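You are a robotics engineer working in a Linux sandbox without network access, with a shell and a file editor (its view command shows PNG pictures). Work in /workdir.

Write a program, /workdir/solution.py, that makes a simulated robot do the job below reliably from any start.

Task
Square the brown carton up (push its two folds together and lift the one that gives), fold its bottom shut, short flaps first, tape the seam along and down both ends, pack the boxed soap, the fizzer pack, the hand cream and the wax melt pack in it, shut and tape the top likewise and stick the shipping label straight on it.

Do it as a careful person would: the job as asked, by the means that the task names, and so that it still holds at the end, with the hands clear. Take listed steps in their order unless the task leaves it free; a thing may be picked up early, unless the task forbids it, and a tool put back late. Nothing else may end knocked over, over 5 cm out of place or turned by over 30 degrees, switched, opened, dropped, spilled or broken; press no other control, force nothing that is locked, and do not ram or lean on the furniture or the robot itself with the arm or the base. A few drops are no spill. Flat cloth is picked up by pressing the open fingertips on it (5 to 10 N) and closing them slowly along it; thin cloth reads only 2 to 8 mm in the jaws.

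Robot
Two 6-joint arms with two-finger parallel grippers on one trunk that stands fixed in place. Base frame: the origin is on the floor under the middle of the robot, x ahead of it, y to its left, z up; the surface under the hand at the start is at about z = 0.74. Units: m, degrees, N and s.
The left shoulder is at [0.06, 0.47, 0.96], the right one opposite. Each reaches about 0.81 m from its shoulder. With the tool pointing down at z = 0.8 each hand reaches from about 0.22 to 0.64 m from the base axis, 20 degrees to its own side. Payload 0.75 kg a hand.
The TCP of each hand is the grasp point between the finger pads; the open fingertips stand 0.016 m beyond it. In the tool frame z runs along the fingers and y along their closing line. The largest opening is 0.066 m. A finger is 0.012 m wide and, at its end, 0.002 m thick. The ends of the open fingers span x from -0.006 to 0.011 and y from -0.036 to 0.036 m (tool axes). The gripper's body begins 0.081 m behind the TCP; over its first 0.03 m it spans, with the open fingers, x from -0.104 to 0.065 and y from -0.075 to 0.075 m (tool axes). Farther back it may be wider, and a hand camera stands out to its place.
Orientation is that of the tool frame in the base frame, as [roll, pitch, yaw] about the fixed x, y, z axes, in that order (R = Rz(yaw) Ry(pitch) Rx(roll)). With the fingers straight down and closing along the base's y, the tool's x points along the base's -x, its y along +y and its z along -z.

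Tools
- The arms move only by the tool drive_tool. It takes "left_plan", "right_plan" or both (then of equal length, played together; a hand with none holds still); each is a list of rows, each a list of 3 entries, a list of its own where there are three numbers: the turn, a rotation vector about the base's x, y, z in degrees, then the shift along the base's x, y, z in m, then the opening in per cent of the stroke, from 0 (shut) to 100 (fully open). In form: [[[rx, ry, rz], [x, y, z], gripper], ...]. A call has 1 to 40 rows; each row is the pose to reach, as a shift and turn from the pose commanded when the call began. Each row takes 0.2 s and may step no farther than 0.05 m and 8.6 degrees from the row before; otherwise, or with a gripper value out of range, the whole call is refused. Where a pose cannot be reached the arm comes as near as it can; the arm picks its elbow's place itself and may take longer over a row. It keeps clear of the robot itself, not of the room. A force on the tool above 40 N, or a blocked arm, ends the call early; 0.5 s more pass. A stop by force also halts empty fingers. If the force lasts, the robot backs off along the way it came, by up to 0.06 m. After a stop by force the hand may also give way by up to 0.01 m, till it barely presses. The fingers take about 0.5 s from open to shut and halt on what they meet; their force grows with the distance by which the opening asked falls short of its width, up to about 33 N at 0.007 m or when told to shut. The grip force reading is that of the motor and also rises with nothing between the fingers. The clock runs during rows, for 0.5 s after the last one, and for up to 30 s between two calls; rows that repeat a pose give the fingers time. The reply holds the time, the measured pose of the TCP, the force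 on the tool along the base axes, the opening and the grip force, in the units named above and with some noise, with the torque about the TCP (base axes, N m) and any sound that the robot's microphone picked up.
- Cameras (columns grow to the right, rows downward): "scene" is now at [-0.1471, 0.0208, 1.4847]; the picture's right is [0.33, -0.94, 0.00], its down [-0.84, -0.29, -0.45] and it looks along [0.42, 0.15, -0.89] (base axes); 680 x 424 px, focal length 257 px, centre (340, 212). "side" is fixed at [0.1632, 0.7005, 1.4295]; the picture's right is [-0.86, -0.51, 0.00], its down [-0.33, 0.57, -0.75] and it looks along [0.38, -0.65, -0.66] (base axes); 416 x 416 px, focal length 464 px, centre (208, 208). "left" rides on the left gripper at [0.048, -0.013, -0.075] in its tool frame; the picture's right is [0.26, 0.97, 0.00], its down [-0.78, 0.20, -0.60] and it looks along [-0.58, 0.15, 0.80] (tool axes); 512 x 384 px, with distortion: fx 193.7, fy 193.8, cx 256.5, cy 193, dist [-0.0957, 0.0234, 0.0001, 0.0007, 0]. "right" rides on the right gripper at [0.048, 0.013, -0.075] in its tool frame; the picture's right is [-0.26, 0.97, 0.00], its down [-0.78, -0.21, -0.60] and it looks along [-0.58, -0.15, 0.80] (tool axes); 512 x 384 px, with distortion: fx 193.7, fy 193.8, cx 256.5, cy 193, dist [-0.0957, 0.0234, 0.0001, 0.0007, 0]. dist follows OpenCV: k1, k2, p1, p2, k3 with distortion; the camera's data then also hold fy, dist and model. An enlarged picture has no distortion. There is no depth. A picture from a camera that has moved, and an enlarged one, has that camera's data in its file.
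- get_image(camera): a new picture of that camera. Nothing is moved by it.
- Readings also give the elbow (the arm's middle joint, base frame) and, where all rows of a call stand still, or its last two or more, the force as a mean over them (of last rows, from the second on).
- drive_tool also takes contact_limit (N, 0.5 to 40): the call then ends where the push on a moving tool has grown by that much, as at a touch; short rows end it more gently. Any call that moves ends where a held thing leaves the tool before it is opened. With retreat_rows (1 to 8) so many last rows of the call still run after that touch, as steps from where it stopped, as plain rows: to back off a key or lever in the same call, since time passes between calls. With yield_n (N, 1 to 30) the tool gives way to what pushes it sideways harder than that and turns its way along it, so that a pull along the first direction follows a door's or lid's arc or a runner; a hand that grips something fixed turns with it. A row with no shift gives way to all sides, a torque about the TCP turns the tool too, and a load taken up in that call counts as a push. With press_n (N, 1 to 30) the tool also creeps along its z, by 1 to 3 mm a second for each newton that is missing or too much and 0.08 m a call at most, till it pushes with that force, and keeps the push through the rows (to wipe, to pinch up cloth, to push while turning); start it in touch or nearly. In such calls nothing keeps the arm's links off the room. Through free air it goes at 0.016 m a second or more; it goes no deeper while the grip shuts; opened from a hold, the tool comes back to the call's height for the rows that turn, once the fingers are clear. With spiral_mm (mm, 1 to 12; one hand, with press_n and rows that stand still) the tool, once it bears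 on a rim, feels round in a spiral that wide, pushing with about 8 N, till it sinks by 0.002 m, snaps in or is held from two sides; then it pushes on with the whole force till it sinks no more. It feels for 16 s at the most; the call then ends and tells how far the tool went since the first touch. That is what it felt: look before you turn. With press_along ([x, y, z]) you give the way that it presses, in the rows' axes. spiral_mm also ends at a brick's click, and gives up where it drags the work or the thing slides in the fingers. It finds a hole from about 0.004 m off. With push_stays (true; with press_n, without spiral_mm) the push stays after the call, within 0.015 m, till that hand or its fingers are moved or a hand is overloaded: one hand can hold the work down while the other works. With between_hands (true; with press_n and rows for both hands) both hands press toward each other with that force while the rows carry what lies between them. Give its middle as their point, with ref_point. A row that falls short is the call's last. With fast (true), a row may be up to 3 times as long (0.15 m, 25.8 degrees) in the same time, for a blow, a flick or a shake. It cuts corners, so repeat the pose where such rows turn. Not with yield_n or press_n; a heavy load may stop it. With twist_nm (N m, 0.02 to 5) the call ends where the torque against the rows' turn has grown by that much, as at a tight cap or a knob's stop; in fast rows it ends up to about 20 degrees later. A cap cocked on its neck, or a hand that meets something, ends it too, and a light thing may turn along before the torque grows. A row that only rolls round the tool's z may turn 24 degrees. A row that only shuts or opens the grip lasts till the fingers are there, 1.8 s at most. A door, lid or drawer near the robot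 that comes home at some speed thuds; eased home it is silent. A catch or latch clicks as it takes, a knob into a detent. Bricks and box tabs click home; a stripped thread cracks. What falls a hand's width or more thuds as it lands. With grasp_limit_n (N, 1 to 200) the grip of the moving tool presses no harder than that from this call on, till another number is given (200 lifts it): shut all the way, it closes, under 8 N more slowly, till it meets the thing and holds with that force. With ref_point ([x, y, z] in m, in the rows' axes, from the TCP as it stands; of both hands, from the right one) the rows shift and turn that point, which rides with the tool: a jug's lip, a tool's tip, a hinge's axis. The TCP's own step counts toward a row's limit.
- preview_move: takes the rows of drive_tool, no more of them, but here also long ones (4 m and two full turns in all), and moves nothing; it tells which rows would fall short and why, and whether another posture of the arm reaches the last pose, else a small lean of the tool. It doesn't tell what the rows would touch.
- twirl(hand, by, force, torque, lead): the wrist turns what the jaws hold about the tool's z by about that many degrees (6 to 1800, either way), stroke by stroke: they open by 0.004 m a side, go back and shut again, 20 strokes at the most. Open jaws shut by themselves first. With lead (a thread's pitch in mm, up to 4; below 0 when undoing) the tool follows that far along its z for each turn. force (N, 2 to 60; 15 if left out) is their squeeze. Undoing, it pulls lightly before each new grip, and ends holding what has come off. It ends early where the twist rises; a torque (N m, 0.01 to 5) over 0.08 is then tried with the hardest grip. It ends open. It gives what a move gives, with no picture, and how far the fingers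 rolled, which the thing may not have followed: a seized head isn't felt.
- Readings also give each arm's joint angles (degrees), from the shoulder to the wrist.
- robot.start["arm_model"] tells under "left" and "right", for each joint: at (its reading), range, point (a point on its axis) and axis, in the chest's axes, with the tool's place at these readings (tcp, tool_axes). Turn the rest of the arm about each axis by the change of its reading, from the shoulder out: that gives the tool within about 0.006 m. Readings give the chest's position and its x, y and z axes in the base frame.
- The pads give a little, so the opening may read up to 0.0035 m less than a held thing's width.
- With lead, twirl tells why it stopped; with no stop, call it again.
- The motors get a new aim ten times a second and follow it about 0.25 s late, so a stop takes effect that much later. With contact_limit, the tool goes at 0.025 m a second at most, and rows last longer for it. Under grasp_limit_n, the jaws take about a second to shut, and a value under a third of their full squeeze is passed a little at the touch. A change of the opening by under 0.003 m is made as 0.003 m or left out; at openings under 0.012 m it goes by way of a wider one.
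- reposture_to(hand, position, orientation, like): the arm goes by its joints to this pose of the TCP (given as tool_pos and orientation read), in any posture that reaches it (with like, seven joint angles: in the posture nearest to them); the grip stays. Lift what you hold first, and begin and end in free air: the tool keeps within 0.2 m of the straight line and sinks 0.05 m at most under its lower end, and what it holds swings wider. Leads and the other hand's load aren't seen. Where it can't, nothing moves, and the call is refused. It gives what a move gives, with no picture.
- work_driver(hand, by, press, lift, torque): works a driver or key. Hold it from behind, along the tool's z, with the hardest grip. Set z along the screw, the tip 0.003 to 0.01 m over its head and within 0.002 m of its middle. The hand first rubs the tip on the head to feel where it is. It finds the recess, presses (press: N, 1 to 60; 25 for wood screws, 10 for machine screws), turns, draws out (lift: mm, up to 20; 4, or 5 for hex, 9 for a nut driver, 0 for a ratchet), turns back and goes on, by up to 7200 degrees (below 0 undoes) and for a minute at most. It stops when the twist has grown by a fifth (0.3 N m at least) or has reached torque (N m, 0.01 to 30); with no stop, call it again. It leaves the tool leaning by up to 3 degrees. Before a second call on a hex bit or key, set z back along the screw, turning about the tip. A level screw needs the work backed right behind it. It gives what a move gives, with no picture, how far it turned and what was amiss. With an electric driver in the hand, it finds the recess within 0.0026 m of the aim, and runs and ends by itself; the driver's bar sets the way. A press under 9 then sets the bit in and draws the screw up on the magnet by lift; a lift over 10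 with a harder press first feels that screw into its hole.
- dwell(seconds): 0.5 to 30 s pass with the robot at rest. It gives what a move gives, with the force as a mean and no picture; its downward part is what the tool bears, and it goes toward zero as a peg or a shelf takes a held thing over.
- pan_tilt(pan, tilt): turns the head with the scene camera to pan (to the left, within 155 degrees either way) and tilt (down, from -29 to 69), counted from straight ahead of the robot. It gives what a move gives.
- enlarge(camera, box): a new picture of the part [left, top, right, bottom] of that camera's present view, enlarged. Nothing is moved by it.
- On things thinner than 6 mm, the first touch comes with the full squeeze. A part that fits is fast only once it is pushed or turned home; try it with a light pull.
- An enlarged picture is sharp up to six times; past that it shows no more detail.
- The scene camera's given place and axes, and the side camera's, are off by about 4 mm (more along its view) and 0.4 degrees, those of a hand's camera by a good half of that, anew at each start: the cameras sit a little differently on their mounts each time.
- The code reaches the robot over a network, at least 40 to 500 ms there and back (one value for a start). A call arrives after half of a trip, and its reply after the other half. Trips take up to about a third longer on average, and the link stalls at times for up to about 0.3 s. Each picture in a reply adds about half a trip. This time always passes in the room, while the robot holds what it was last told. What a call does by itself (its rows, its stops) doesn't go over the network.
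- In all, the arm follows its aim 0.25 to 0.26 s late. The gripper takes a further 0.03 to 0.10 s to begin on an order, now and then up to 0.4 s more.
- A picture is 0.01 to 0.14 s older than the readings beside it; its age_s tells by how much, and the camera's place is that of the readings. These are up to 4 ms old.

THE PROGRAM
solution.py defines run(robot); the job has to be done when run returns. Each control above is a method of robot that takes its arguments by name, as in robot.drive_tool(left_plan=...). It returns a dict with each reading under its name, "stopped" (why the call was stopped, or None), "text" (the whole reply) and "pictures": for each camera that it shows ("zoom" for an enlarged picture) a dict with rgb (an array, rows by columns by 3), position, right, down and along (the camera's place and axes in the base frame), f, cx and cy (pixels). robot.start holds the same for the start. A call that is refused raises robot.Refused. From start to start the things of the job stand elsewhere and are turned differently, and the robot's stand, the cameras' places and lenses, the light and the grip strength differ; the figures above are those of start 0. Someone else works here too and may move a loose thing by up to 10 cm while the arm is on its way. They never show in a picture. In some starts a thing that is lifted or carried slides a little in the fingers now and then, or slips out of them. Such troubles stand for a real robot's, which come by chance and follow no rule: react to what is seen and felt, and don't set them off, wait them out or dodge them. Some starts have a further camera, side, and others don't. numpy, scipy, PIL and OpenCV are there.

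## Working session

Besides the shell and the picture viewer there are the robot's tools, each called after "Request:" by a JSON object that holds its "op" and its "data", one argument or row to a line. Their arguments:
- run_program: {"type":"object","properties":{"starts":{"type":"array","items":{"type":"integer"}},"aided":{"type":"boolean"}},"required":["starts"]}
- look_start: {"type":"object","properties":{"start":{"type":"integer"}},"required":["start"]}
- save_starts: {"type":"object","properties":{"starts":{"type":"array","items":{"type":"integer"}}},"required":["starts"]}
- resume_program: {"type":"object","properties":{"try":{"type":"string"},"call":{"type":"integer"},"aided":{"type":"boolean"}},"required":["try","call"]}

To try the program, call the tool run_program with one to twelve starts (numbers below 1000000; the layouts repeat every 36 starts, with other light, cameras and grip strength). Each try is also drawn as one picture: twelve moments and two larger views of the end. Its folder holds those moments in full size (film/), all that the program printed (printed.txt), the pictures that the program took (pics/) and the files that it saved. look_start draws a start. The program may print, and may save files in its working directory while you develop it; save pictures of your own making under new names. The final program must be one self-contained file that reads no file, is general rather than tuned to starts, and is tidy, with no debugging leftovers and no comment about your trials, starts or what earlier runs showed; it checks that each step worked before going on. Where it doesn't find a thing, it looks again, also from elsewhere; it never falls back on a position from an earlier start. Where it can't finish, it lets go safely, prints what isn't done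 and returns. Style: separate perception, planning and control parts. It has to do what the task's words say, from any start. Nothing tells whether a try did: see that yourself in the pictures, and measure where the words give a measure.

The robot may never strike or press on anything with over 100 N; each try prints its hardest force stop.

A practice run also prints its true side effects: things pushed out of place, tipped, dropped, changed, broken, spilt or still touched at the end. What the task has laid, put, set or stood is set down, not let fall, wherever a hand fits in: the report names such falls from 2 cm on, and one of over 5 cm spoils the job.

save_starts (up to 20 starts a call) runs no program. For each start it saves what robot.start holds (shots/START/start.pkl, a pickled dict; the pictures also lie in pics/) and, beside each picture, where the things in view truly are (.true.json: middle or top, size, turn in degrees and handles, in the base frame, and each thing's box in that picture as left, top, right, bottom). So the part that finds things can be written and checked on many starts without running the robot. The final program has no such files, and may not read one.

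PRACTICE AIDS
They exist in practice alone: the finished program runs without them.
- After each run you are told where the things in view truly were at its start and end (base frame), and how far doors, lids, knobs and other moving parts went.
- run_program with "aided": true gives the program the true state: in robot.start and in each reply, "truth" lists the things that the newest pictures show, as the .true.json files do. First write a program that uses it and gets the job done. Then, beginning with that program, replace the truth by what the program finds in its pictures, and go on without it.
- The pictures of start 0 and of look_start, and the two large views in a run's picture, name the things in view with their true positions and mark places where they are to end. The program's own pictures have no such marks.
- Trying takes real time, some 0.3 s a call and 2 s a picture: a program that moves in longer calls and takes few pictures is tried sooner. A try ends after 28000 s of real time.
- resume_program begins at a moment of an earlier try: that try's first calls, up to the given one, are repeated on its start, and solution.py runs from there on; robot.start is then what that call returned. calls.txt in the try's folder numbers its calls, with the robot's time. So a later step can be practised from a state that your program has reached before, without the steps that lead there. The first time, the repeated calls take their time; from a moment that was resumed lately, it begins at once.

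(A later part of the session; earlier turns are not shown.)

```bash
cd /workdir; cat src/fitting.py src/finding.py
```

```text
from vision import *
from things import *

# ======================================================================
# Perception: fitting the shapes of things to pictures
# ======================================================================

COLOURS = {  # a hue as seen from that of the bench: its direction, the tolerance of that, its least and greatest distance
    "boxed soap": (-94, 14, 0.35, 3), "fizzer pack": (139, 15, 0.55, 3), "hand cream": (50, 15, 0.4, 3),
    "wax melt pack": (82, 16, 0.5, 3), "red": (7, 19, 0.45, 3), "tape": (-65, 16, 0.17, 3), "white": (127, 24, 0.22, 0.56)}
FAINT = 0.012  # slope of the logarithm of brightness below which an edge fades out


def shades(rgb):
    """Logarithms of red and of blue against green, and of green."""
    level = np.log(np.asarray(rgb, np.float32) + 8)
    return np.concatenate([level[..., ::2] - level[..., 1:2], level[..., 1:2]], -1)


def bench_shade(views):
    """The shade of the bench top, which tells a camera's colour cast and exposure."""
    x, y = np.meshgrid(np.linspace(0.3, 0.65, 40), np.linspace(-0.15, 0.3, 40))
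    points = np.dstack([x, y, np.full_like(x, TABLE)])
    colours = np.vstack([view.sample(points)[view.inside(view.project(points))] for view in views])
    return np.median(shades(colours[colours.max(1) > 60]), 0)


def blurred(image, sigma):
    return cv2.GaussianBlur(image, (0, 0), sigma) if sigma > 0.4 else image


class Sight:
    """What a picture shows of edges and colours; screens are the blocks of the arms in front of its camera."""

    def __init__(self, view, cast, screens=()):
        self.view, self.screens, self.cache = view, list(screens), {}
        smooth = blurred(view.rgb.astype(np.float32), 0.7)
        shade = shades(smooth) - cast
        hue = shade[..., :2] @ [1, 1j]
        self.hue, self.tint, self.light = np.degrees(np.angle(hue)), np.abs(hue), shade[..., 2]
        self.clear = np.ones(smooth.shape[:2], np.float32)
        if view.camera in HANDS:
            dark = cv2.morphologyEx((view.rgb.max(2) < 60).astype(np.uint8), cv2.MORPH_OPEN, np.ones((9, 9)))
            self.clear -= cv2.dilate(dark, np.ones((7, 7)))
        gx, gy = (cv2.Scharr(np.log(smooth + 20), -1, *order, scale=1 / 32) for order in ((1, 0), (0, 1)))
        xx, yy, xy = (gx * gx).mean(2), (gy * gy).mean(2), (gx * gy).mean(2)
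        self.slopes = np.dstack([xx - yy, 2 * xy]) * (self.clear / (2 * blurred(xx + yy, 2.0) + FAINT ** 2))[..., None]

    def field(self, colour, blur):
        """A colour's mask, or without a colour the edges as vectors of twice their angle, blurred by some pixels."""
        sigma = 2 ** (np.round(2 * np.log2(max(blur, 0.3))) / 2)
        if (colour, sigma) not in self.cache:
            if colour is None:
                image = (blurred(self.slopes, sigma) - blurred(self.slopes, 3 * sigma + 6)) * np.hypot(1, sigma / 1.5)
            else:
                direction, tolerance, least, most = COLOURS[colour]
                mask = (np.abs(wrap(self.hue - direction)) < tolerance) & (self.tint > least) & (self.tint < most)
                if colour == "white":
                    mask &= self.light > 0.05
                image = blurred(mask * self.clear, sigma)
            self.cache[colour, sigma] = image.astype(np.float32)
        return self.cache[colour, sigma]

    def shown(self, points, blocks):
        """Which points are in the picture and hidden by none of the blocks."""
        pixels = self.view.project(points)
        shown = self.view.inside(pixels, 2)
        shown[shown] = self.clear[tuple(pixels[shown].astype(int).T[::-1])] > 0
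        for block in blocks + self.screens:
            shown[shown] = ~block.hides(points[shown], self.view.place)
        return shown

    def read(self, colour, points, shifts, blur):
        """A field's values at the points, for each of the shifts; the blur is in metres."""
        own = ((points - self.view.place) @ self.view.axes).astype(np.float32)
        moves = (shifts @ self.view.axes).astype(np.float32)
        column, row = self.view.pixels_of(*(own[:, k] + moves[:, k, None] for k in range(3)))
        image = self.field(colour, blur * self.view.focal[0] / np.linalg.norm(own, axis=1).mean())
        return cv2.remap(image, column - 0.5, row - 0.5, cv2.INTER_LINEAR)


class Match:
    """How well some sights show a thing, near a given pose."""

    def __init__(self, sights, thing, others=(), spacing=0.005):
        blocks = thing.blocks()
        hiding = blocks + list(others)
        points, directions = (np.vstack(k) for k in zip(*[block.edges(spacing) for block in blocks]))
        self.centre, self.lines, self.patches = thing.place, [], []
        self.radius = np.linalg.norm(points - thing.place, axis=1).max()
        for sight in sights:
            shown = sight.shown(points, hiding)
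            if shown.any():
                self.lines.append((sight, points[shown], directions[shown]))
            for block in blocks:
                if block.colour:
                    self.patches += self.colour_samples(sight, block, hiding, 1.5 * spacing)
        self.count = sum(len(line[1]) for line in self.lines)
        self.colour_count = sum(len(patch[1]) for patch in self.patches if patch[3] > 0)

    @staticmethod
    def colour_samples(sight, block, hiding, spacing):
        """Points that should show a block's colour (1), and points just outside its outline that should not (-1)."""
        eye, skin, halo = sight.view.place, block.skin(spacing), block.grown(0.005).edges(spacing)[0]
        halo = halo[~block.grown(0.002).hides(2 * halo - eye, eye)]
        samples = [(sight, points[sight.shown(points, hiding)], block.colour, sign) for points, sign in ((skin, 1), (halo, -1))]
        return [sample for sample in samples if len(sample[1])]

    def turned(self, points, G):
        return self.centre + (points - self.centre) @ G.T

    def edge_support(self, shifts=np.zeros((1, 3)), G=np.eye(3), blur=0.001):
        total = np.zeros(len(shifts))
        for sight, points, directions in self.lines:
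            points = self.turned(points, G)
            run = (sight.view.project(points + 0.001 * directions @ G.T) - sight.view.project(points)) @ [1, 1j]
            across = -(run / np.maximum(np.abs(run), 1e-9)) ** 2
            slopes = sight.read(None, points, shifts, blur)
            total += slopes.reshape(len(shifts), -1) @ np.column_stack([across.real, across.imag]).astype(np.float32).ravel()
        return total / max(self.count, 1)

    def colour_support(self, shifts=np.zeros((1, 3)), G=np.eye(3), blur=0.001):
        support = np.zeros(len(shifts))
        for sight, points, colour, sign in self.patches:
            count = sum(len(patch[1]) for patch in self.patches if patch[3] == sign)
            support += sign * sight.read(colour, self.turned(points, G), shifts, blur).sum(1) / count
        return support

    def support(self, *pose):
        return self.edge_support(*pose) + 0.5 * self.colour_support(*pose)


def grid(reach, step):
    return np.arange(-round(reach / step), round(reach / step) + 1) * step


def best_poses(match, plane, reach, swing, step, keep=1):
    """The shifts and turns in a plane (axes) that fit best, out of a grid with that step."""
    shifts = np.stack(np.meshgrid(grid(reach, step), grid(reach, step)), -1).reshape(-1, 2) @ plane[:, :2].T
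    angles = grid(swing, np.degrees(1.3 * step / match.radius))
    scores = np.array([match.support(shifts, turn(plane[:, 2], angle), 0.7 * step) for angle in angles])
    poses = []
    for _ in range(keep):
        i, j = np.unravel_index(scores.argmax(), scores.shape)
        poses.append((shifts[j], angles[i]))
        scores[max(i - 3, 0):i + 4, np.linalg.norm(shifts - shifts[j], axis=1) < 3.5 * step] = -np.inf
    return poses


def refine(sights, thing, others=(), plane=np.eye(3), step=0.002):
    """The pose near the given one that fits best, with its support."""
    while step > 0.0002:
        match = Match(sights, thing, others)
        (shift, angle), = best_poses(match, plane, 3 * step, np.degrees(3.9 * step / match.radius), step)
        thing, step = thing.shifted(shift, angle, plane[:, 2]), step / 2.5
    return thing, float(Match(sights, thing, others).support()[0])


def search(sights, thing, reach, swing, others=(), plane=np.eye(3), keep=3):
    """The pose within a reach (m) and a swing (degrees) of the given one that fits best, with its support."""
    step = float(np.clip(reach / 12, 0.002, 0.005))
    poses = best_poses(Match(sights, thing, others, spacing=0.012), plane, reach, swing, step, keep) + [(0 * Z, 0)]
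    return max((refine(sights, thing.shifted(shift, angle, plane[:, 2]), others, plane, 0.6 * step) for shift, angle in poses),
               key=lambda fit: fit[1])


def blobs(sight, colour, height, least):
    """Where patches of a colour, larger than an area, lie if they are at that height; the largest first."""
    count, _, stats, middles = cv2.connectedComponentsWithStats((sight.field(colour, 2) > 0.5).astype(np.uint8))
    places = sight.view.on_plane(middles[1:], height * Z)
    areas = stats[1:, cv2.CC_STAT_AREA] * (np.linalg.norm(places - sight.view.place, axis=1) / sight.view.focal[0]) ** 2
    return [places[i] for i in np.argsort(-areas) if areas[i] > least]
from fitting import *

# ======================================================================
# Perception: finding the things of the job
# ======================================================================

CARTON_SEEN, THING_SEEN = 0.12, 0.55  # the least support for a fit
PACK_ATTITUDES = [np.eye(3), turn(X, 90), turn(Y, 90)]


def best_fit(fits, least):
    """The thing of the fit (thing, support) with the most support, or None if that is too little."""
    thing, support = max(fits, key=lambda fit: fit[1], default=(None, 0))
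    return thing if support >= least else None


def find_flat_carton(sights, others):
    return best_fit([search(sights, lying_carton((0.37, 0.05), 90, 2), 0.2, 40, others, keep=6)], CARTON_SEEN)


def find_carton(sights, others, guesses):
    """The carton, in one of the guessed states and not far from the guessed place."""
    fits = [search(sights, guess, reach, swing, others) for guess in guesses for reach, swing in ((0.015, 6), (0.12, 24))]
    return best_fit(fits, CARTON_SEEN)


def fit_gun(sights, guess, others):
    """The gun whose roll is near that of the guess, wherever its handle points, with its support."""
    roll, _ = search(sights, Thing(ROLL, guess.place, guess.axes), 0.02, 0, others, keep=1)

    def handle_shown(axes):
        match = Match(sights, Thing(HANDLE, roll.place, axes), roll.blocks() + others, 0.012)
        return (match.colour_support()[0] - 0.2) * match.colour_count

    axes = max((rot_z(angle) @ guess.axes for angle in sorted(range(-180, 180, 5), key=abs)), key=handle_shown)
    return search(sights, gun(roll.place, axes), 0.006, 8, others, keep=1)


def find_gun(sights, others):
    hubs = blobs(sights[0], "red", GUN_HEIGHT + HUB_TOP, 0.0008)[:4]
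    return best_fit([fit_gun(sights, gun(hub - HUB_TOP * Z, np.eye(3)), others) for hub in hubs], THING_SEEN)


def find_label(sights, others):
    spots = blobs(sights[0], "white", FEEDER_TOP, 0.002)[:4]
    return best_fit([search(sights, label(spot, np.eye(3)), 0.035, 90, others, keep=2) for spot in spots], THING_SEEN)


def find_pack(name, sights, others, floor_at, attitudes=PACK_ATTITUDES[:1]):
    """A pack that rests, in one of the attitudes, at the height floor_at(place)."""
    fits = []
    for axes in attitudes:
        height = np.abs(axes[2]) @ PACKS[name]
        for spot in blobs(sights[0], name, TABLE + BOARD / 2 + 0.7 * height, 0.0005)[:3]:
            fits.append(search(sights, pack(name, np.r_[spot[:2], floor_at(spot) + height / 2], axes), 0.016, 90, others, keep=1))
    return best_fit(fits, THING_SEEN)


def find_bench_edge(sight):
    """How far ahead the bench top begins, or at least is seen to."""
    x, y = np.meshgrid(np.arange(0.15, 0.33, 0.002), np.linspace(-0.1, 0.25, 30))
    level = np.median(sight.view.sample(np.dstack([x, y, np.full_like(x, TABLE)]))[..., 0], 0)
    return float(x[0, level < 0.7 * np.median(level[-15:])].max(initial=0.15))


def fit_angle(sights, make, angles, others):
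    """The angle for which the thing make(angle) fits best."""
    def score(angle, blur):
        match = Match(sights, make(angle), others)
        return (match.edge_support(blur=blur)[0] - CARTON_SEEN) * match.count

    rough = max(angles, key=lambda angle: score(angle, 0.002))
    return float(max(rough + np.arange(-2, 2.1, 1.0), key=lambda angle: score(angle, 0.001)))


def fit_shear(sights, carton, others, angles):
    return carton.changed(shear=fit_angle(sights, carton.changed, angles, others))


def fit_flaps(sights, carton, others, walls, angles):
    """The carton with the upper flaps of a pair of walls as the sights show them: both at one angle, then each near that."""
    def with_flaps(chosen, angle):
        flaps = carton.flaps.copy()
        flaps[1, list(chosen)] = angle
        return carton.changed(flaps=flaps)

    common = fit_angle(sights, lambda angle: with_flaps(walls, angle), angles, others)
    carton = with_flaps(walls, common)
    for wall in walls:
        carton = with_flaps([wall], fit_angle(sights, lambda angle: with_flaps([wall], angle), common + grid(21, 3), others))
    return carton


def tape_cover(sights, carton, others):
    """How much of the near wall's, the top's and the far wall's stretch of the seam shows tape; nan where unseen."""
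    top, end = LONG_HINGE + CARD / 2 + 0.001, LENGTH / 2 + CARD + 0.001
    down, along = top - np.linspace(0.008, 0.034, 14), np.linspace(-0.105, 0.105, 43)
    cover = []
    for x, z in ((-end, down), (along, top), (end, down)):
        points = carton.place + np.vstack([np.column_stack(np.broadcast_arrays(x, y, z)) for y in (-0.008, 0.008)]) @ carton.axes.T
        shown = np.array([sight.shown(points, carton.blocks() + others) for sight in sights])
        taped = np.array([sight.read("tape", points, np.zeros((1, 3)), 0.001)[0] > 0.5 for sight in sights])
        cover.append((shown & taped).any(0).sum() / shown.any(0).sum() if shown.any(0).sum() > 8 else np.nan)
    return np.array(cover)
```

```bash
cd /workdir; cat src/routes.py
```

```text
from things import *

# ======================================================================
# Planning: the poses of the hands for each kind of work
#
# A waypoint is (position, axes, opening in per cent, push in N); a route is {hand: [waypoints]}.
# ======================================================================

TIP = np.array([0.0025, 0.0, 0.016])  # the end of the shut fingers, in tool axes
TIP_CORNER = np.array([0.011, 0.0, 0.016])
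STROKE = 0.066
STOP_HEIGHT = 0.0016  # of the fingertips that hold the flat carton's left fold, over the table
HALF_LENGTH, HALF_WIDTH = LENGTH / 2 + CARD, WIDTH / 2 + CARD


def tilted(direction, tilt):
    """Fingers that lean from straight down toward a direction and close across it; the camera is behind."""
    return frame_zx(direction * sind(tilt) - Z * cosd(tilt), -direction * cosd(tilt) - Z * sind(tilt))


def edgewise(direction, tilt, camera_side=-X):
    """Fingers that lean toward a direction and close along it."""
    across = np.cross(direction, Z)
    return frame_zx(direction * sind(tilt) - Z * cosd(tilt), across * np.sign(across @ camera_side))


def touch(point, axes, opening=0, push=0 * Z, tip=TIP):
    return point - axes @ tip, axes, opening, push


def raised(waypoint, shift, opening=None):
    return waypoint[0] + shift, waypoint[1], waypoint[2] if opening is None else opening, 0 * Z


def route_of(rows):
    """The route through rows {hand: waypoint}."""
    return {hand: [row[hand] for row in rows] for hand in rows[0]}


def between(first, second, part):
    """A thing part of its way from one pose on the table to another."""
    return first.shifted(part * (second.place - first.place), part * wrap(second.yaw - first.yaw))


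def nearer(hand, thing, distance, swing=0.0):
    """A thing shifted toward the shoulder of a hand, or at an angle to that."""
    return thing.shifted(distance * rot_z(swing) @ unit(on_table(shoulder(hand)) - on_table(thing.place)), 0)


def dragged(start, goal, force, parts):
    """Poses and pushes with which a thing is pressed on and dragged over parts of its way from one pose to another."""
    way = goal.place - start.place
    return [(between(start, goal, part), force * (min(part * 3, 0.3) * way / max(norm(way), 0.02) - Z)) for part in parts]


def dragging(hand, thing, height=0.0, push=0 * Z):
    """Fingertips on top of a thing, to drag it: the right hand's on the near side of the gun's roll, the left hand's on a pack."""
    short, opening = (0.034, 85) if hand == "right" else (0.0, 30)
    outward = on_table(thing.place) - on_table(shoulder(hand))
    top = max(block.skin(1)[:, 2].max() for block in thing.blocks())
    point = np.r_[thing.place[:2], top + height] - short * unit(outward)
    tilt = np.interp(norm(outward) - short, [0.55, 0.72, 0.75], [15, 46, 53])
    return touch(point, tilted(unit(outward), tilt), opening, push, TIP_CORNER)


def in_hand(thing, p, R):
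    """A thing in the axes of a tool."""
    return thing.moved(R.T @ (thing.place - p), R.T @ thing.axes)


def on_table(point):
    return np.array([point[0], point[1], TABLE])


# ---- squaring the carton up

def sliding(flat, height=0.0, push=0 * Z, spread=0.135):
    """Both hands on top of the flat carton, the right one that far from its middle."""
    middle, right = on_table(flat.place) + height * Z, -flat.axes[:, 0]
    return {"left": touch(middle - 0.135 * right + 0.008 * Z, tilted(right, 10), 0, push),
            "right": touch(middle + spread * right + 0.01 * Z, tilted(-right, 25), 0, push)}


def lower_crease(carton, side):
    """The point of the table under the middle of the left (1) or right (-1) end of a lying carton's lower wall."""
    return on_table(carton.place) + (side * LENGTH / 2 + WIDTH / 2 * cosd(carton.shear)) * carton.axes[:, 0]


def left_stop(carton, height, off=0.0, push=0 * Z):
    """The left hand as a stop for the left fold."""
    left = carton.axes[:, 0]
    point = lower_crease(carton, 1) + off * left + height * Z
    return touch(point, edgewise(-left, 32), 0, push, np.array([0.0015, -0.002, 0.016]))


def right_fold(carton, angle, height, off=0.0, push=0 * Z):
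    """The right hand with its leading finger in the right fold, when the wall under that stands at an angle."""
    left = carton.axes[:, 0]
    point = lower_crease(carton, -1) + (WIDTH + off) * (sind(angle) * Z - cosd(angle) * left) + height * Z
    axes = edgewise(left, np.interp(angle, [20, 80, 135], [12, 22, 36]))
    return touch(point, axes, 100, push, np.array([0.0015, -STROKE / 2, 0.016]))


def beside_folds(flat, off, heights, push=0 * Z):
    return {"left": left_stop(flat, heights["left"], off, push), "right": right_fold(flat, 0, heights["right"], off, push)}


def opening(flat, floors, angle, force, lift):
    """The folds pushed together; floors is how much higher than TABLE each hand has felt the table."""
    left = flat.axes[:, 0]
    diagonal = unit(WIDTH * sind(angle) * Z - (LENGTH + WIDTH * cosd(angle)) * left)
    return {"left": left_stop(flat, floors["left"] + STOP_HEIGHT + 0.0015 * (force < 3), push=force * (diagonal @ left) * left),
            "right": right_fold(flat, angle, floors["right"] + 0.0028 + lift, push=-force * diagonal)}


def overfolding(tube, angle):
    """The right hand bending the opened carton past square, while it holds it down."""
    down, along = np.interp(angle, [80, 100, 115, 135], [13, 13, 9, 6]), np.interp(angle, [80, 100, 120, 135], [3, 2, 0, -1])
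    return right_fold(tube, angle, CARD, push=along * tube.axes[:, 0] - down * Z)


# ---- turning the carton over

def rolled(lying, standing, angle, clear=0.0):
    """The carton on its way from lying to standing, as its near end is raised by an angle."""
    axes = rot_z(np.interp(angle, [35, 85], [lying.yaw, standing.yaw]) - 90) @ rot_y(angle) @ np.column_stack([Y, Z, X])
    place = lying.place + (standing.place - lying.place) * np.clip((angle - 20) / 70, 0, 1) + 0.015 * sind(2 * angle) * X
    place[2] = TABLE + clear + (standing.place[2] - TABLE) * sind(angle) + HALF_WIDTH * cosd(angle)
    return lying.moved(place, axes)


def rolling(lying, standing, angle, clear=0.0, back=0.0, opening=0):
    """The right hand pinching the flap on top of the carton's near end."""
    carton = rolled(lying, standing, angle, clear)
    hinge = carton.at(np.array([0, HALF_WIDTH - CARD / 2, -LONG_HINGE]))
    left = carton.axes[:, 0]
    inward = turn(left, max(0, 12 - angle)) @ carton.axes[:, 2]
    fingers = cosd(25) * inward + sind(25) * left
    return hinge - 0.0635 * inward - back * fingers, frame_zx(fingers, -left), opening, 0 * Z


def tipped(standing, lying, carried, angle, clear):
    """The carton carried part of its way to where it is to lie, and tipped away from the robot by an angle."""
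    carton = between(standing, lying, carried)
    height = TABLE + clear + (LONG_HINGE + FLAP) * cosd(angle) + HALF_WIDTH * sind(angle)
    return carton.moved(np.r_[carton.place[:2], height], turn(carton.axes[:, 0], angle) @ carton.axes)


def squeezing(carton, off=0.0, force=0.0):
    """Both hands square on the short walls of a carton that stands or is being tipped."""
    row, up = {}, carton.axes[:, 2]
    tilt = np.interp(up[2], [0.7, 1], [0, 8])
    for hand in HANDS:
        inward = -SIDE[hand] * carton.axes[:, 0]
        point = carton.at(np.array([0, 0.04, 0.032])) - (HALF_LENGTH + off) * inward
        row[hand] = touch(point, frame_zx(inward * cosd(tilt) - up * sind(tilt), -up), 70, force * inward)
    return row


# ---- flaps

def on_flap(hinge, onward, angle, radius, off, force, axes):
    """A fingertip on the back of a flap that has been turned from upright toward a direction."""
    along, back = sind(angle) * onward + cosd(angle) * Z, sind(angle) * Z - cosd(angle) * onward
    return touch(hinge + radius * along + (0.003 + off) * back, axes, 0, -force * back)


def short_flaps(carton, angles, force=0.0, off=0.0, radius=None):
    """Each hand on the short flap of its side, at one angle for both or at an angle for each."""
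    left, away, row = carton.axes[:, 0], -carton.axes[:, 1], {}
    for hand, angle in zip(HANDS, np.broadcast_to(angles, 2)):
        inward, tilt = -SIDE[hand] * left, np.interp(angle, [0, 90, 120, 140, 155], [27, 22, 18, 9, 1])
        axes = turn(left, -np.interp(angle, [0, 90], [5, 12])) @ edgewise(inward, tilt, -away)
        hinge = carton.place + SHORT_HINGE * Z + 0.022 * away - (HALF_LENGTH - CARD / 2) * inward
        row[hand] = on_flap(hinge, inward, angle, radius or np.interp(angle, [40, 110], [0.055, 0.042]), off, force, axes)
    return row


def long_flaps(carton, angle, force=0.0, off=0.0, radius=0.055):
    left, away, row = carton.axes[:, 0], -carton.axes[:, 1], {}
    for hand in HANDS:
        inward = SIDE[hand] * away
        axes = turn(np.cross(inward, Z), np.interp(angle, [-70, 0, 90], [56, 25, 8])) @ tilted(-SIDE[hand] * left, 35)
        hinge = carton.place + LONG_HINGE * Z - (HALF_WIDTH - CARD / 2) * inward
        row[hand] = on_flap(hinge, inward, angle, radius, off, force, axes @ rot_z(180 * (hand == "left")))
    return row


def spreading(carton, angle, force=0.0, off=0.0, radius=0.055):
    """Both hands bending the long flaps outward."""
    left, away, row = carton.axes[:, 0], -carton.axes[:, 1], {}
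    for hand in HANDS:
        outward = -SIDE[hand] * away
        axes = turn(np.cross(outward, Z), 5) @ tilted(-SIDE[hand] * left, np.interp(angle, [0, 60], [48, 30]))
        hinge = carton.place + LONG_HINGE * Z + (HALF_WIDTH - CARD / 2) * outward
        row[hand] = on_flap(hinge, outward, angle, radius, off, force, axes)
    return row


# ---- the tape gun

def at_knob(tool, stance, height=0.0, push=0 * Z, opening=0):
    """The right hand's fingertips at the knob on the gun's hub; stance is their bearing on the gun and their tilt."""
    bearing, tilt = stance
    return touch(tool.at((HUB_TOP + height) * Z), tilted(tool.axes @ rot_z(bearing) @ X, tilt), opening, push, TIP_CORNER)


def gun_grasp(tool, tilt, opening=75):
    return tool.at(np.array([-0.085, HANDLE_Y, -0.002])), tool.axes @ tilted(X, tilt) @ rot_z(180), opening, 0 * Z


def seam_middle(carton):
    return carton.place + (LONG_HINGE + CARD / 2) * Z


def taping(carton, held, along, up, pitch, push=(0, 0), play=0, aside=0.0):
    """The left hand with the gun, whose pose in the hand is held; its roller is placed from the seam's middle.

    push is along the seam and upward; play is the side to which the load turns the gun in the fingers.
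    """
    onward, left = carton.axes[:, 0], carton.axes[:, 1]
    nose = -cosd(pitch) * onward - sind(pitch) * Z
    axes = np.column_stack([nose, np.cross(left, nose), left]) @ held.axes.T
    roller = seam_middle(carton) + along * onward + up * Z + aside * left
    return roller - axes @ held.at(ROLLER), turn(left, 5.5 * play) @ axes, 0, push[0] * onward + push[1] * Z


def holding_shut(carton, along, up, force=0.0, twist=0.0, aside=0.0):
    """The right hand's open fingers on both long flaps."""
    point = seam_middle(carton) + along * carton.axes[:, 0] + up * Z + aside * carton.axes[:, 1]
    return touch(point, rot_z(twist) @ tilted(carton.axes[:, 0], 35), 100, -force * Z, TIP_CORNER)


# ---- the packs and the label

def pack_grasp(item, across, sense, tilt, lean=0.0, twist=0.0):
    """The left hand's fingers round the top of a pack, closing along its axis number across."""
    size = 2 * item.parts[0].half
    along = sense * unit(np.cross(item.axes[:, across], Z))
    axes = rot_z(twist) @ turn(along, lean) @ tilted(along, tilt)
    top = item.place + (np.abs(item.axes[2]) @ size / 2 + 0.001) * Z
    return top - 0.012 * along, axes, min(100, (size[across] + 0.016) / STROKE * 100), 0 * Z


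LABEL_PINCH, LABEL_BEND = np.array([-0.049, -0.031, 0.0]), np.array([-0.025, 0.0, 0.0])


def label_hold(bearing):
    """How the label sits in fingers that pinch its near right corner from a bearing."""
    return in_hand(drooping_label(np.zeros(3), np.eye(3)), LABEL_PINCH, frame_zx(rot_z(bearing) @ X, -X))


def label_pinch(sheet, held, opening=0, back=0.0, peel=0.0):
    """The right hand's fingers above and below the label, whose near end they bend up by the angle peel."""
    bent = sheet.axes @ rot_y(peel)
    level = bent @ held.axes.T
    axes = turn(np.cross(bent[:, 2], level[:, 2]), 7) @ level
    return sheet.at(LABEL_BEND) - bent @ LABEL_BEND - level @ held.place - back * axes[:, 2], axes, opening, 0 * Z


def label_goal(carton):
    return label(seam_middle(carton) - 0.0375 * carton.axes[:, 1], carton.axes)


def label_pressing(sheet, along, up=0.0, force=0.0, aside=0.0):
    axes = tilted(-unit(sheet.axes[:, 0] + sheet.axes[:, 1]), 25)
    return touch(sheet.at(np.array([along, aside, up])), axes, 0, -force * Z, TIP_CORNER)
```

```bash
cd /workdir; cat src/planning.py
```

```text
from routes import *
import functools
import itertools

# ======================================================================
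# Planning: where the work is done, and the ways there
# ======================================================================

STIFFNESS = 700.0  # N/m of an arm, roughly
ROOM = 0.012  # a margin with which a plan is taken at once
PARK = np.array([-25.0, -15, 100, 0, 85, -25])
SEAM_YAW = 45.0
KNOB_REACH = 0.745  # of the right hand, along the table from its shoulder
GUN_SWIVEL = 57.0  # the tilt of the fingers on the tape gun at which its handle lies against the hand
PACK_PLACES = {"boxed soap": (-0.048, -0.033), "fizzer pack": (-0.012, 0.036), "hand cream": (0.048, -0.038),
               "wax melt pack": (0.068, 0.031)}  # along and across the carton; the tallest is clear of the short flaps' swing
WRIST_BEND = {"left": 1, "right": -1}  # for the squeeze


class Bench:
    """What is known of the things on the bench; a thing that is held or packed is not listed."""

    def __init__(self, things, edge):
        self.things, self.edge = things, edge
        packs = [things[name] for name in PACKS]
        things["board"], things["feeder"] = board(packs), feeder(things["label"])
        side = max(0.38, things["board"].blocks()[0].skin(1)[:, 1].max() + 0.02)
        things["unknown"] = Thing([span((0.4, 1), (side, 1), (TABLE, 0.84)), span((0.66, 1), (side + 0.04, 1), (TABLE, 0.97)),
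                                   span((0.8, 1), (-0.3, 0.2), (TABLE, 1.05))], np.zeros(3), np.eye(3))

    def floor_at(self, point):
        """The height of the board, or off it of the table."""
        under = np.r_[point[:2], TABLE + BOARD / 2]
        return TABLE + BOARD * (self.things["board"].blocks()[0].distance(under) < 0)

    def solids(self, *left_out):
        """The blocks of all things but the named ones."""
        return all_blocks(thing for name, thing in self.things.items() if name not in left_out) + [ROBOT_PLATE]


def clearance(points, blocks):
    """The least distance of points from blocks, up to 0.1 m."""
    middle = points.mean(0)
    least, radius = 0.1, np.linalg.norm(points - middle, axis=1).max()
    for block in blocks:
        if block.distance(middle) - radius < least:
            least = min(least, block.distance(points).min())
    return least


def skin_of(blocks, spacing=0.015):
    return np.vstack([block.skin(spacing) for block in blocks])


@functools.lru_cache(None)
def hand_skin(opening):
    """Points on the gripper's body and on its fingers, close enough on the edges not to miss a flap."""
    return [np.vstack([skin_of(parts, 0.02)] + [part.edges(0.005)[0] for part in parts]) for parts in hand_parts(opening / 100 * STROKE)]


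def arm_clearance(hand, q, opening, blocks, load=None):
    """How far an arm, and the points of its load in tool axes, are from blocks, and the hand's body from the table."""
    p, R, joints, _ = arm_chain(hand, q)
    body, fingers = (p + points @ R.T for points in hand_skin(round(opening)))
    points = np.vstack([body, fingers] + ([] if load is None else [p + load @ R.T]))
    return min(body[:, 2].min() - TABLE, clearance(points, blocks), clearance(np.linspace(*joints[2:4], 8), blocks) - 0.035)


def posture_for(hand, waypoint, bend=1):
    return nearest_posture(hand, within_reach(hand, *waypoint[:2]), waypoint[1], np.array([0, 0, 0, 0, 900.0 * bend, 0]))


def margin(hand, waypoints, blocks, load=None, bend=1):
    """How far a hand stays, at waypoints, from its limits and from blocks."""
    least = 0.1
    for p, R, opening, push in waypoints:
        wrist = p - WRIST_TO_TCP * R[:, 2] - shoulder(hand)
        spare = REACH - max(norm(wrist), norm(wrist + push / STIFFNESS))
        if spare < 0:
            return spare - 0.05
        q = posture_for(hand, (p, R), bend)
        angles = min(joint_margin(q) - 3, abs(q[4]) - 12)
        least = min(least, 2 * spare, 0.002 * angles, arm_clearance(hand, q, opening, blocks, load))
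    return least


def rows_margin(rows, blocks, bends=None):
    return min(margin(hand, waypoints, blocks, bend=bends[hand] if bends else 1) for hand, waypoints in route_of(rows).items())


def choose(options, margins, enough=ROOM):
    """The first option whose margins, of which there is a series, are all enough; else the one with the most."""
    best, most = None, -np.inf
    for option in options:
        least = np.inf
        for value in margins(option):
            least = min(least, value)
            if least <= most:
                break
        if least > most + 0.001:
            best, most = option, least
        if most >= enough:
            break
    return best, most


def spots(xs, ys, yaws, liked, liked_yaw):
    """Places (x, y) and yaws on a grid, those nearest to the liked ones first."""
    options = [(np.array([x, y]), yaw) for x, y, yaw in itertools.product(xs, ys, yaws)]
    return sorted(options, key=lambda o: norm(o[0] - liked[:2]) + 0.002 * abs(o[1] - liked_yaw))


def carton_clearance(carton, blocks):
    return clearance(skin_of(carton.blocks(), 0.03), blocks)


def tube_from(carton):
    """Where the opened carton is to lie, so that the right hand reaches far enough over it."""
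    crease, left = lower_crease(carton, -1), carton.axes[:, 0]
    return lying_carton(crease + (LENGTH / 2 - np.clip(crease[1] + 0.015, 0, 0.12)) * left, carton.yaw, 90)


def plan_opening(bench):
    """Where the flat carton is slid to be squared up."""
    now, blocks, floors = bench.things["carton"], bench.solids("carton"), dict.fromkeys(HANDS, 0.0)
    ground = blocks[:-1]

    def margins(flat):
        tube = tube_from(flat)
        yield margin("right", [right_fold(flat, 2, 0.003, 0.012), overfolding(tube, 135)], ground)
        yield margin("left", [left_stop(flat, 0.001, 0.012), left_stop(flat, 0.03, 0.012)], ground)
        yield rows_margin([opening(flat, floors, 30, 20, 0), opening(flat, floors, 80, 8, 0)], ground)
        yield min(carton_clearance(flat, ground), carton_clearance(tube, blocks)) + 0.004
        yield carton_clearance(between(now, flat, 0.5), ground) + ROOM

    nearest = max(0.33, bench.edge + 0.07)
    options = spots(nearest + 0.015 * np.arange(6), np.arange(-0.1, 0.17, 0.015), (90, 83, 97, 76),
                    np.array([nearest, min(now.place[1], 0.07)]), 90)
    return choose((lying_carton(spot, yaw, 2) for spot, yaw in options), margins)


def plan_sliding(flat, goal, blocks):
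    """How far from the flat carton's middle the right hand presses, to slide it to a goal."""
    return choose((0.135, 0.115, 0.095, 0.075, 0.055),
                  lambda spread: (rows_margin([sliding(pose, spread=spread)], blocks) for pose in (flat, goal)), 0.02)[0]


def beyond_knob_reach(tool):
    return max(0, norm(on_table(tool.place) - on_table(shoulder("right"))) - KNOB_REACH)


def plan_stance(tool, goal, blocks):
    """The bearing and tilt of the right hand's fingers on the gun's knob, for dragging it to a goal."""
    outward = heading(tool.place + goal.place - 2 * shoulder("right")) - between(tool, goal, 0.5).yaw

    def margins(stance):
        for pose in (tool, goal):
            yield margin("right", [at_knob(pose, stance, height, opening=75) for height in (0, 0.03)], blocks + pose.blocks()[-1:])

    return choose(((outward + swing, tilt) for tilt in (40, 30, 47, 53) for swing in (0, -10, 10, -20, 20)), margins)


def gun_margins(tool, tilt, blocks):
    """Margins for taking the gun up from where it lies."""
    grasp = gun_grasp(tool, tilt)
    yield margin("left", [grasp, raised(grasp, 0.05 * Z)], blocks)


def gun_options(bench, may_drag=True):
    """Poses in which the gun lies or to which it can be dragged, each with a tilt for taking it and a margin."""
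    now, blocks = bench.things["gun"], bench.solids("gun", "carton")
    places = spots(np.arange(0.48, 0.67, 0.025), np.arange(-0.17, 0.07, 0.025), (0, 12, 24), now.place, 0)
    options = []
    for tool in [now] + [now.moved(np.r_[spot, now.place[2]], rot_z(angle) @ now.axes) for spot, angle in places if may_drag]:
        rooms = {tilt: min(gun_margins(tool, tilt, blocks)) for tilt in (50, 45, 40, 30)}
        way = np.inf
        if tool is not now and max(rooms.values()) > 0:
            way = min(clearance(skin_of(between(now, tool, part).blocks()), blocks) for part in (0.5, 1))
        options += [(tool, tilt, min(room, way)) for tilt, room in rooms.items() if min(room, way) > 0]
    return options


def plan_gun(options, carton):
    """The option of gun_options to use beside the standing carton."""
    blocks = carton.folded(90, 45).blocks()

    def margins(option):
        tool, tilt, room = option
        yield room
        yield clearance(skin_of(tool.blocks()), blocks) - 0.01
        yield from gun_margins(tool, tilt, blocks)
        if tool is not options[0][0]:
            yield margin("right", [at_knob(tool, (heading(tool.place - shoulder("right")) - tool.yaw, 48), opening=75)], blocks)

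    return choose(options, margins)


def usual_hold():
    """How the gun hangs in the left hand."""
    tool = gun(np.zeros(3), np.eye(3))
    return in_hand(tool, *gun_grasp(tool, GUN_SWIVEL)[:2])


def plan_standing(bench, shut):
    """Where the lying carton is stood up, with its lower flaps shut or not."""
    lying, blocks = bench.things["carton"], bench.solids("carton")
    lasting = bench.solids("carton", "gun", *(PACKS if shut else ()))[:-1]
    guns, held = gun_options(bench), usual_hold()
    load = skin_of(held.blocks(), 0.025)

    def margins(carton):
        yield margin("right", [holding_shut(carton, 0.07, 0, 16, 45), holding_shut(carton, 0.07, 0.07)], blocks)
        yield carton_clearance(carton.folded(0, -60 * shut), blocks) - 0.005
        yield rows_margin([short_flaps(carton, 0), long_flaps(carton, -60 * shut), long_flaps(carton, 90)], blocks)
        yield min(carton_clearance(rolled(lying, carton, angle), blocks[:-1]) for angle in (40, 60, 75))
        yield margin("right", [rolling(lying, carton, angle) for angle in (45, 90)], blocks)
        yield margin("left", [taping(carton, held, -0.145, -0.06, 90), taping(carton, held, 0.14, -0.058, 33),
                              taping(carton, held, 0.16, -0.05, 58)], lasting, load)
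        yield plan_gun(guns, carton)[1]

    nearest = max(0.335, bench.edge + 0.085)
    options = spots(nearest + 0.015 * np.arange(5), np.arange(-0.09, 0.13, 0.015), (SEAM_YAW,), np.array([nearest, 0.06]), SEAM_YAW)
    return choose((standing_carton(spot, yaw, 90 * shut) for spot, yaw in options), margins)


def plan_lying(bench):
    """Where the carton, standing with its taped bottom up, is laid down."""
    standing, blocks = bench.things["carton"], bench.solids("carton")[:-1]

    def margins(lying):
        poses = [tipped(standing, lying, carried, angle, 0) for carried, angle in ((1, 90), (1, 60), (1, 0), (0.5, 0))]
        for pose in poses:
            yield rows_margin([squeezing(pose), squeezing(pose, 0.02)], blocks, WRIST_BEND)
        yield margin("right", [rolling(lying, standing, 0)], blocks)
        yield min(carton_clearance(pose, blocks) for pose in poses)

    nearest = max(0.335, bench.edge + 0.07)
    options = spots(nearest + 0.015 * np.arange(6), np.arange(-0.06, 0.2, 0.015), (90, 80, 70, 100), np.array([nearest, 0.09]), 90)
    return choose((lying_carton(spot, yaw, 90, [[0] * 4, [90] * 4]) for spot, yaw in options), margins)


def plan_view(hand, point, facing, blocks):
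    """A pose from which a hand's camera sees a point, best of all from the side of a direction."""
    options = [touch(point - distance * axes[:, 2], axes, 100) for swing in (0, 30, -30, 60, -60) for tilt in (45, 30, 60)
               for distance in (0.14, 0.2) for spin in (0, 180) for axes in [tilted(rot_z(swing) @ -facing, tilt) @ rot_z(spin)]]
    return choose(options, lambda option: [margin(hand, [option], blocks)], 0.025)


def plan_pack_grasp(item, blocks):
    """A waypoint from which the left hand takes a pack, and the pack's pose in the shut hand."""
    size = 2 * item.parts[0].half
    sides = [k for k in range(3) if size[k] < 0.055 and abs(item.axes[2, k]) < 0.5]
    options = sorted(itertools.product(sides, (1, -1), (25, 12, 35), (0, 8, -8, 15, -15), (0, 10, -10, 20, -20)),
                     key=lambda o: abs(o[2] - 25) + 2 * abs(o[3]) + 1.2 * abs(o[4]))

    def margins(option):
        grasp = pack_grasp(item, *option)
        yield margin("left", [grasp, raised(grasp, 0.04 * Z)], blocks)

    option, room = choose(options, margins, 0.005)
    return (pack_grasp(item, *option), in_hand(item, *pack_grasp(item, *option[:3])[:2])), room


def plan_pack_drag(item, blocks):
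    """A place, nearer to the left shoulder, from which a pack can be taken."""
    options = [nearer("left", item, distance, swing) for distance in (0.04, 0.06, 0.08, 0.11, 0.14) for swing in (0, 25, -25)]

    def margins(goal):
        yield min(clearance(skin_of(between(item, goal, part).blocks()) + 0.01 * Z, blocks) for part in (0.3, 0.6, 1))
        yield plan_pack_grasp(goal, blocks)[1]

    return choose(options, margins, 0.005)


def plan_pack_place(name, held, carton, blocks):
    """The waypoints that bring a held pack down to its place in the carton, and its pose there."""
    end, side = PACK_PLACES[name]
    along, aside = np.sign(end) * carton.axes[:, 0], np.sign(side) * carton.axes[:, 1]
    across = held.axes[:, np.abs(held.axes[1]).argmax()]
    longest = held.axes[:, 0] * np.sign(held.axes[0, 0] * -1 + held.axes[2, 0] * 0.3)
    flat = np.column_stack([along, np.cross(Z, along), Z]) @ np.column_stack(
        [longest, across * np.sign(across[1]), np.cross(longest, across * np.sign(across[1]))]).T
    middle = carton.at(np.array([end, side, CARD / 2 - SHORT_HINGE]))

    def lowered(lean, pitch):
        R = turn(np.cross(aside, Z), lean) @ turn(np.cross(Z, along), pitch) @ flat
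        item = held.moved(middle + np.abs((R @ held.axes)[2]) @ held.parts[0].half * Z, R @ held.axes)
        p = item.place - R @ held.place
        inward = carton.place - middle
        inward[2] = 0
        return [(p + height * Z + part * inward, R, None, 0 * Z) for height, part in ((0.2, 0.45), (0.08, 0.25), (0.03, 0), (0, 0))]

    def margins(waypoints):
        yield margin("left", [(p, R, 75, push) for p, R, _, push in waypoints], blocks)

    waypoints, room = choose((lowered(lean, pitch) for pitch in (0, -5, 5, -10, 10, -16, 16, -22) for lean in (16, 13, 19)), margins, 0.005)
    return (waypoints, held.moved(middle + np.abs((flat @ held.axes)[2]) @ held.parts[0].half * Z, flat @ held.axes)), room


def plan_label_pinch(sheet, carton):
    """How the label is to sit in the fingers, and the angle by which they peel it up."""
    def margins(option):
        held, peel = option
        yield margin("right", [label_pinch(sheet, held, 70, back, peel) for back in (0.035, 0)], [ROBOT_PLATE])
        yield margin("right", [raised(label_pinch(label_goal(carton), held), 0.009 * Z)], [ROBOT_PLATE]) + 0.005

    return choose([(label_hold(bearing), peel) for bearing, peel in ((75, 20), (80, 24), (85, 28), (90, 30), (68, 18))], margins)


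def lifted(q, angle):
    """A posture with the whole arm swung up at the shoulder."""
    return q - angle * np.eye(6)[1]


def plan_transit(hand, start, goal, opening, blocks, load=None):
    """Postures through which an arm gets from one posture to another without touching blocks."""
    def room(q):
        p, R = forward(hand, q)
        return min(arm_clearance(hand, q, opening, blocks, load), (p + R @ TIP)[2] - TABLE)

    ends = np.array([start, goal])
    rooms = np.array([room(start), room(goal)])

    def margins(way):
        for a, b in zip([start] + way, way):
            for q in np.linspace(a, b, int(np.abs(b - a).max() / 5) + 2)[1:]:
                allowed = np.minimum(rooms - 0.003 + 0.001 * np.abs(q - ends).max(1), 0.025).min()
                yield room(q) - allowed

    ways = [[goal]]
    for angle in (8, 16, 28):
        ways += [[lifted(start, angle), goal], [lifted(goal, angle), goal], [lifted(start, angle), lifted(goal, angle), goal]]
    ways += [[lifted(start, angle), PARK, lifted(goal, angle), goal] for angle in (0, 16, 28)]
    return choose(ways, margins, 0)
```

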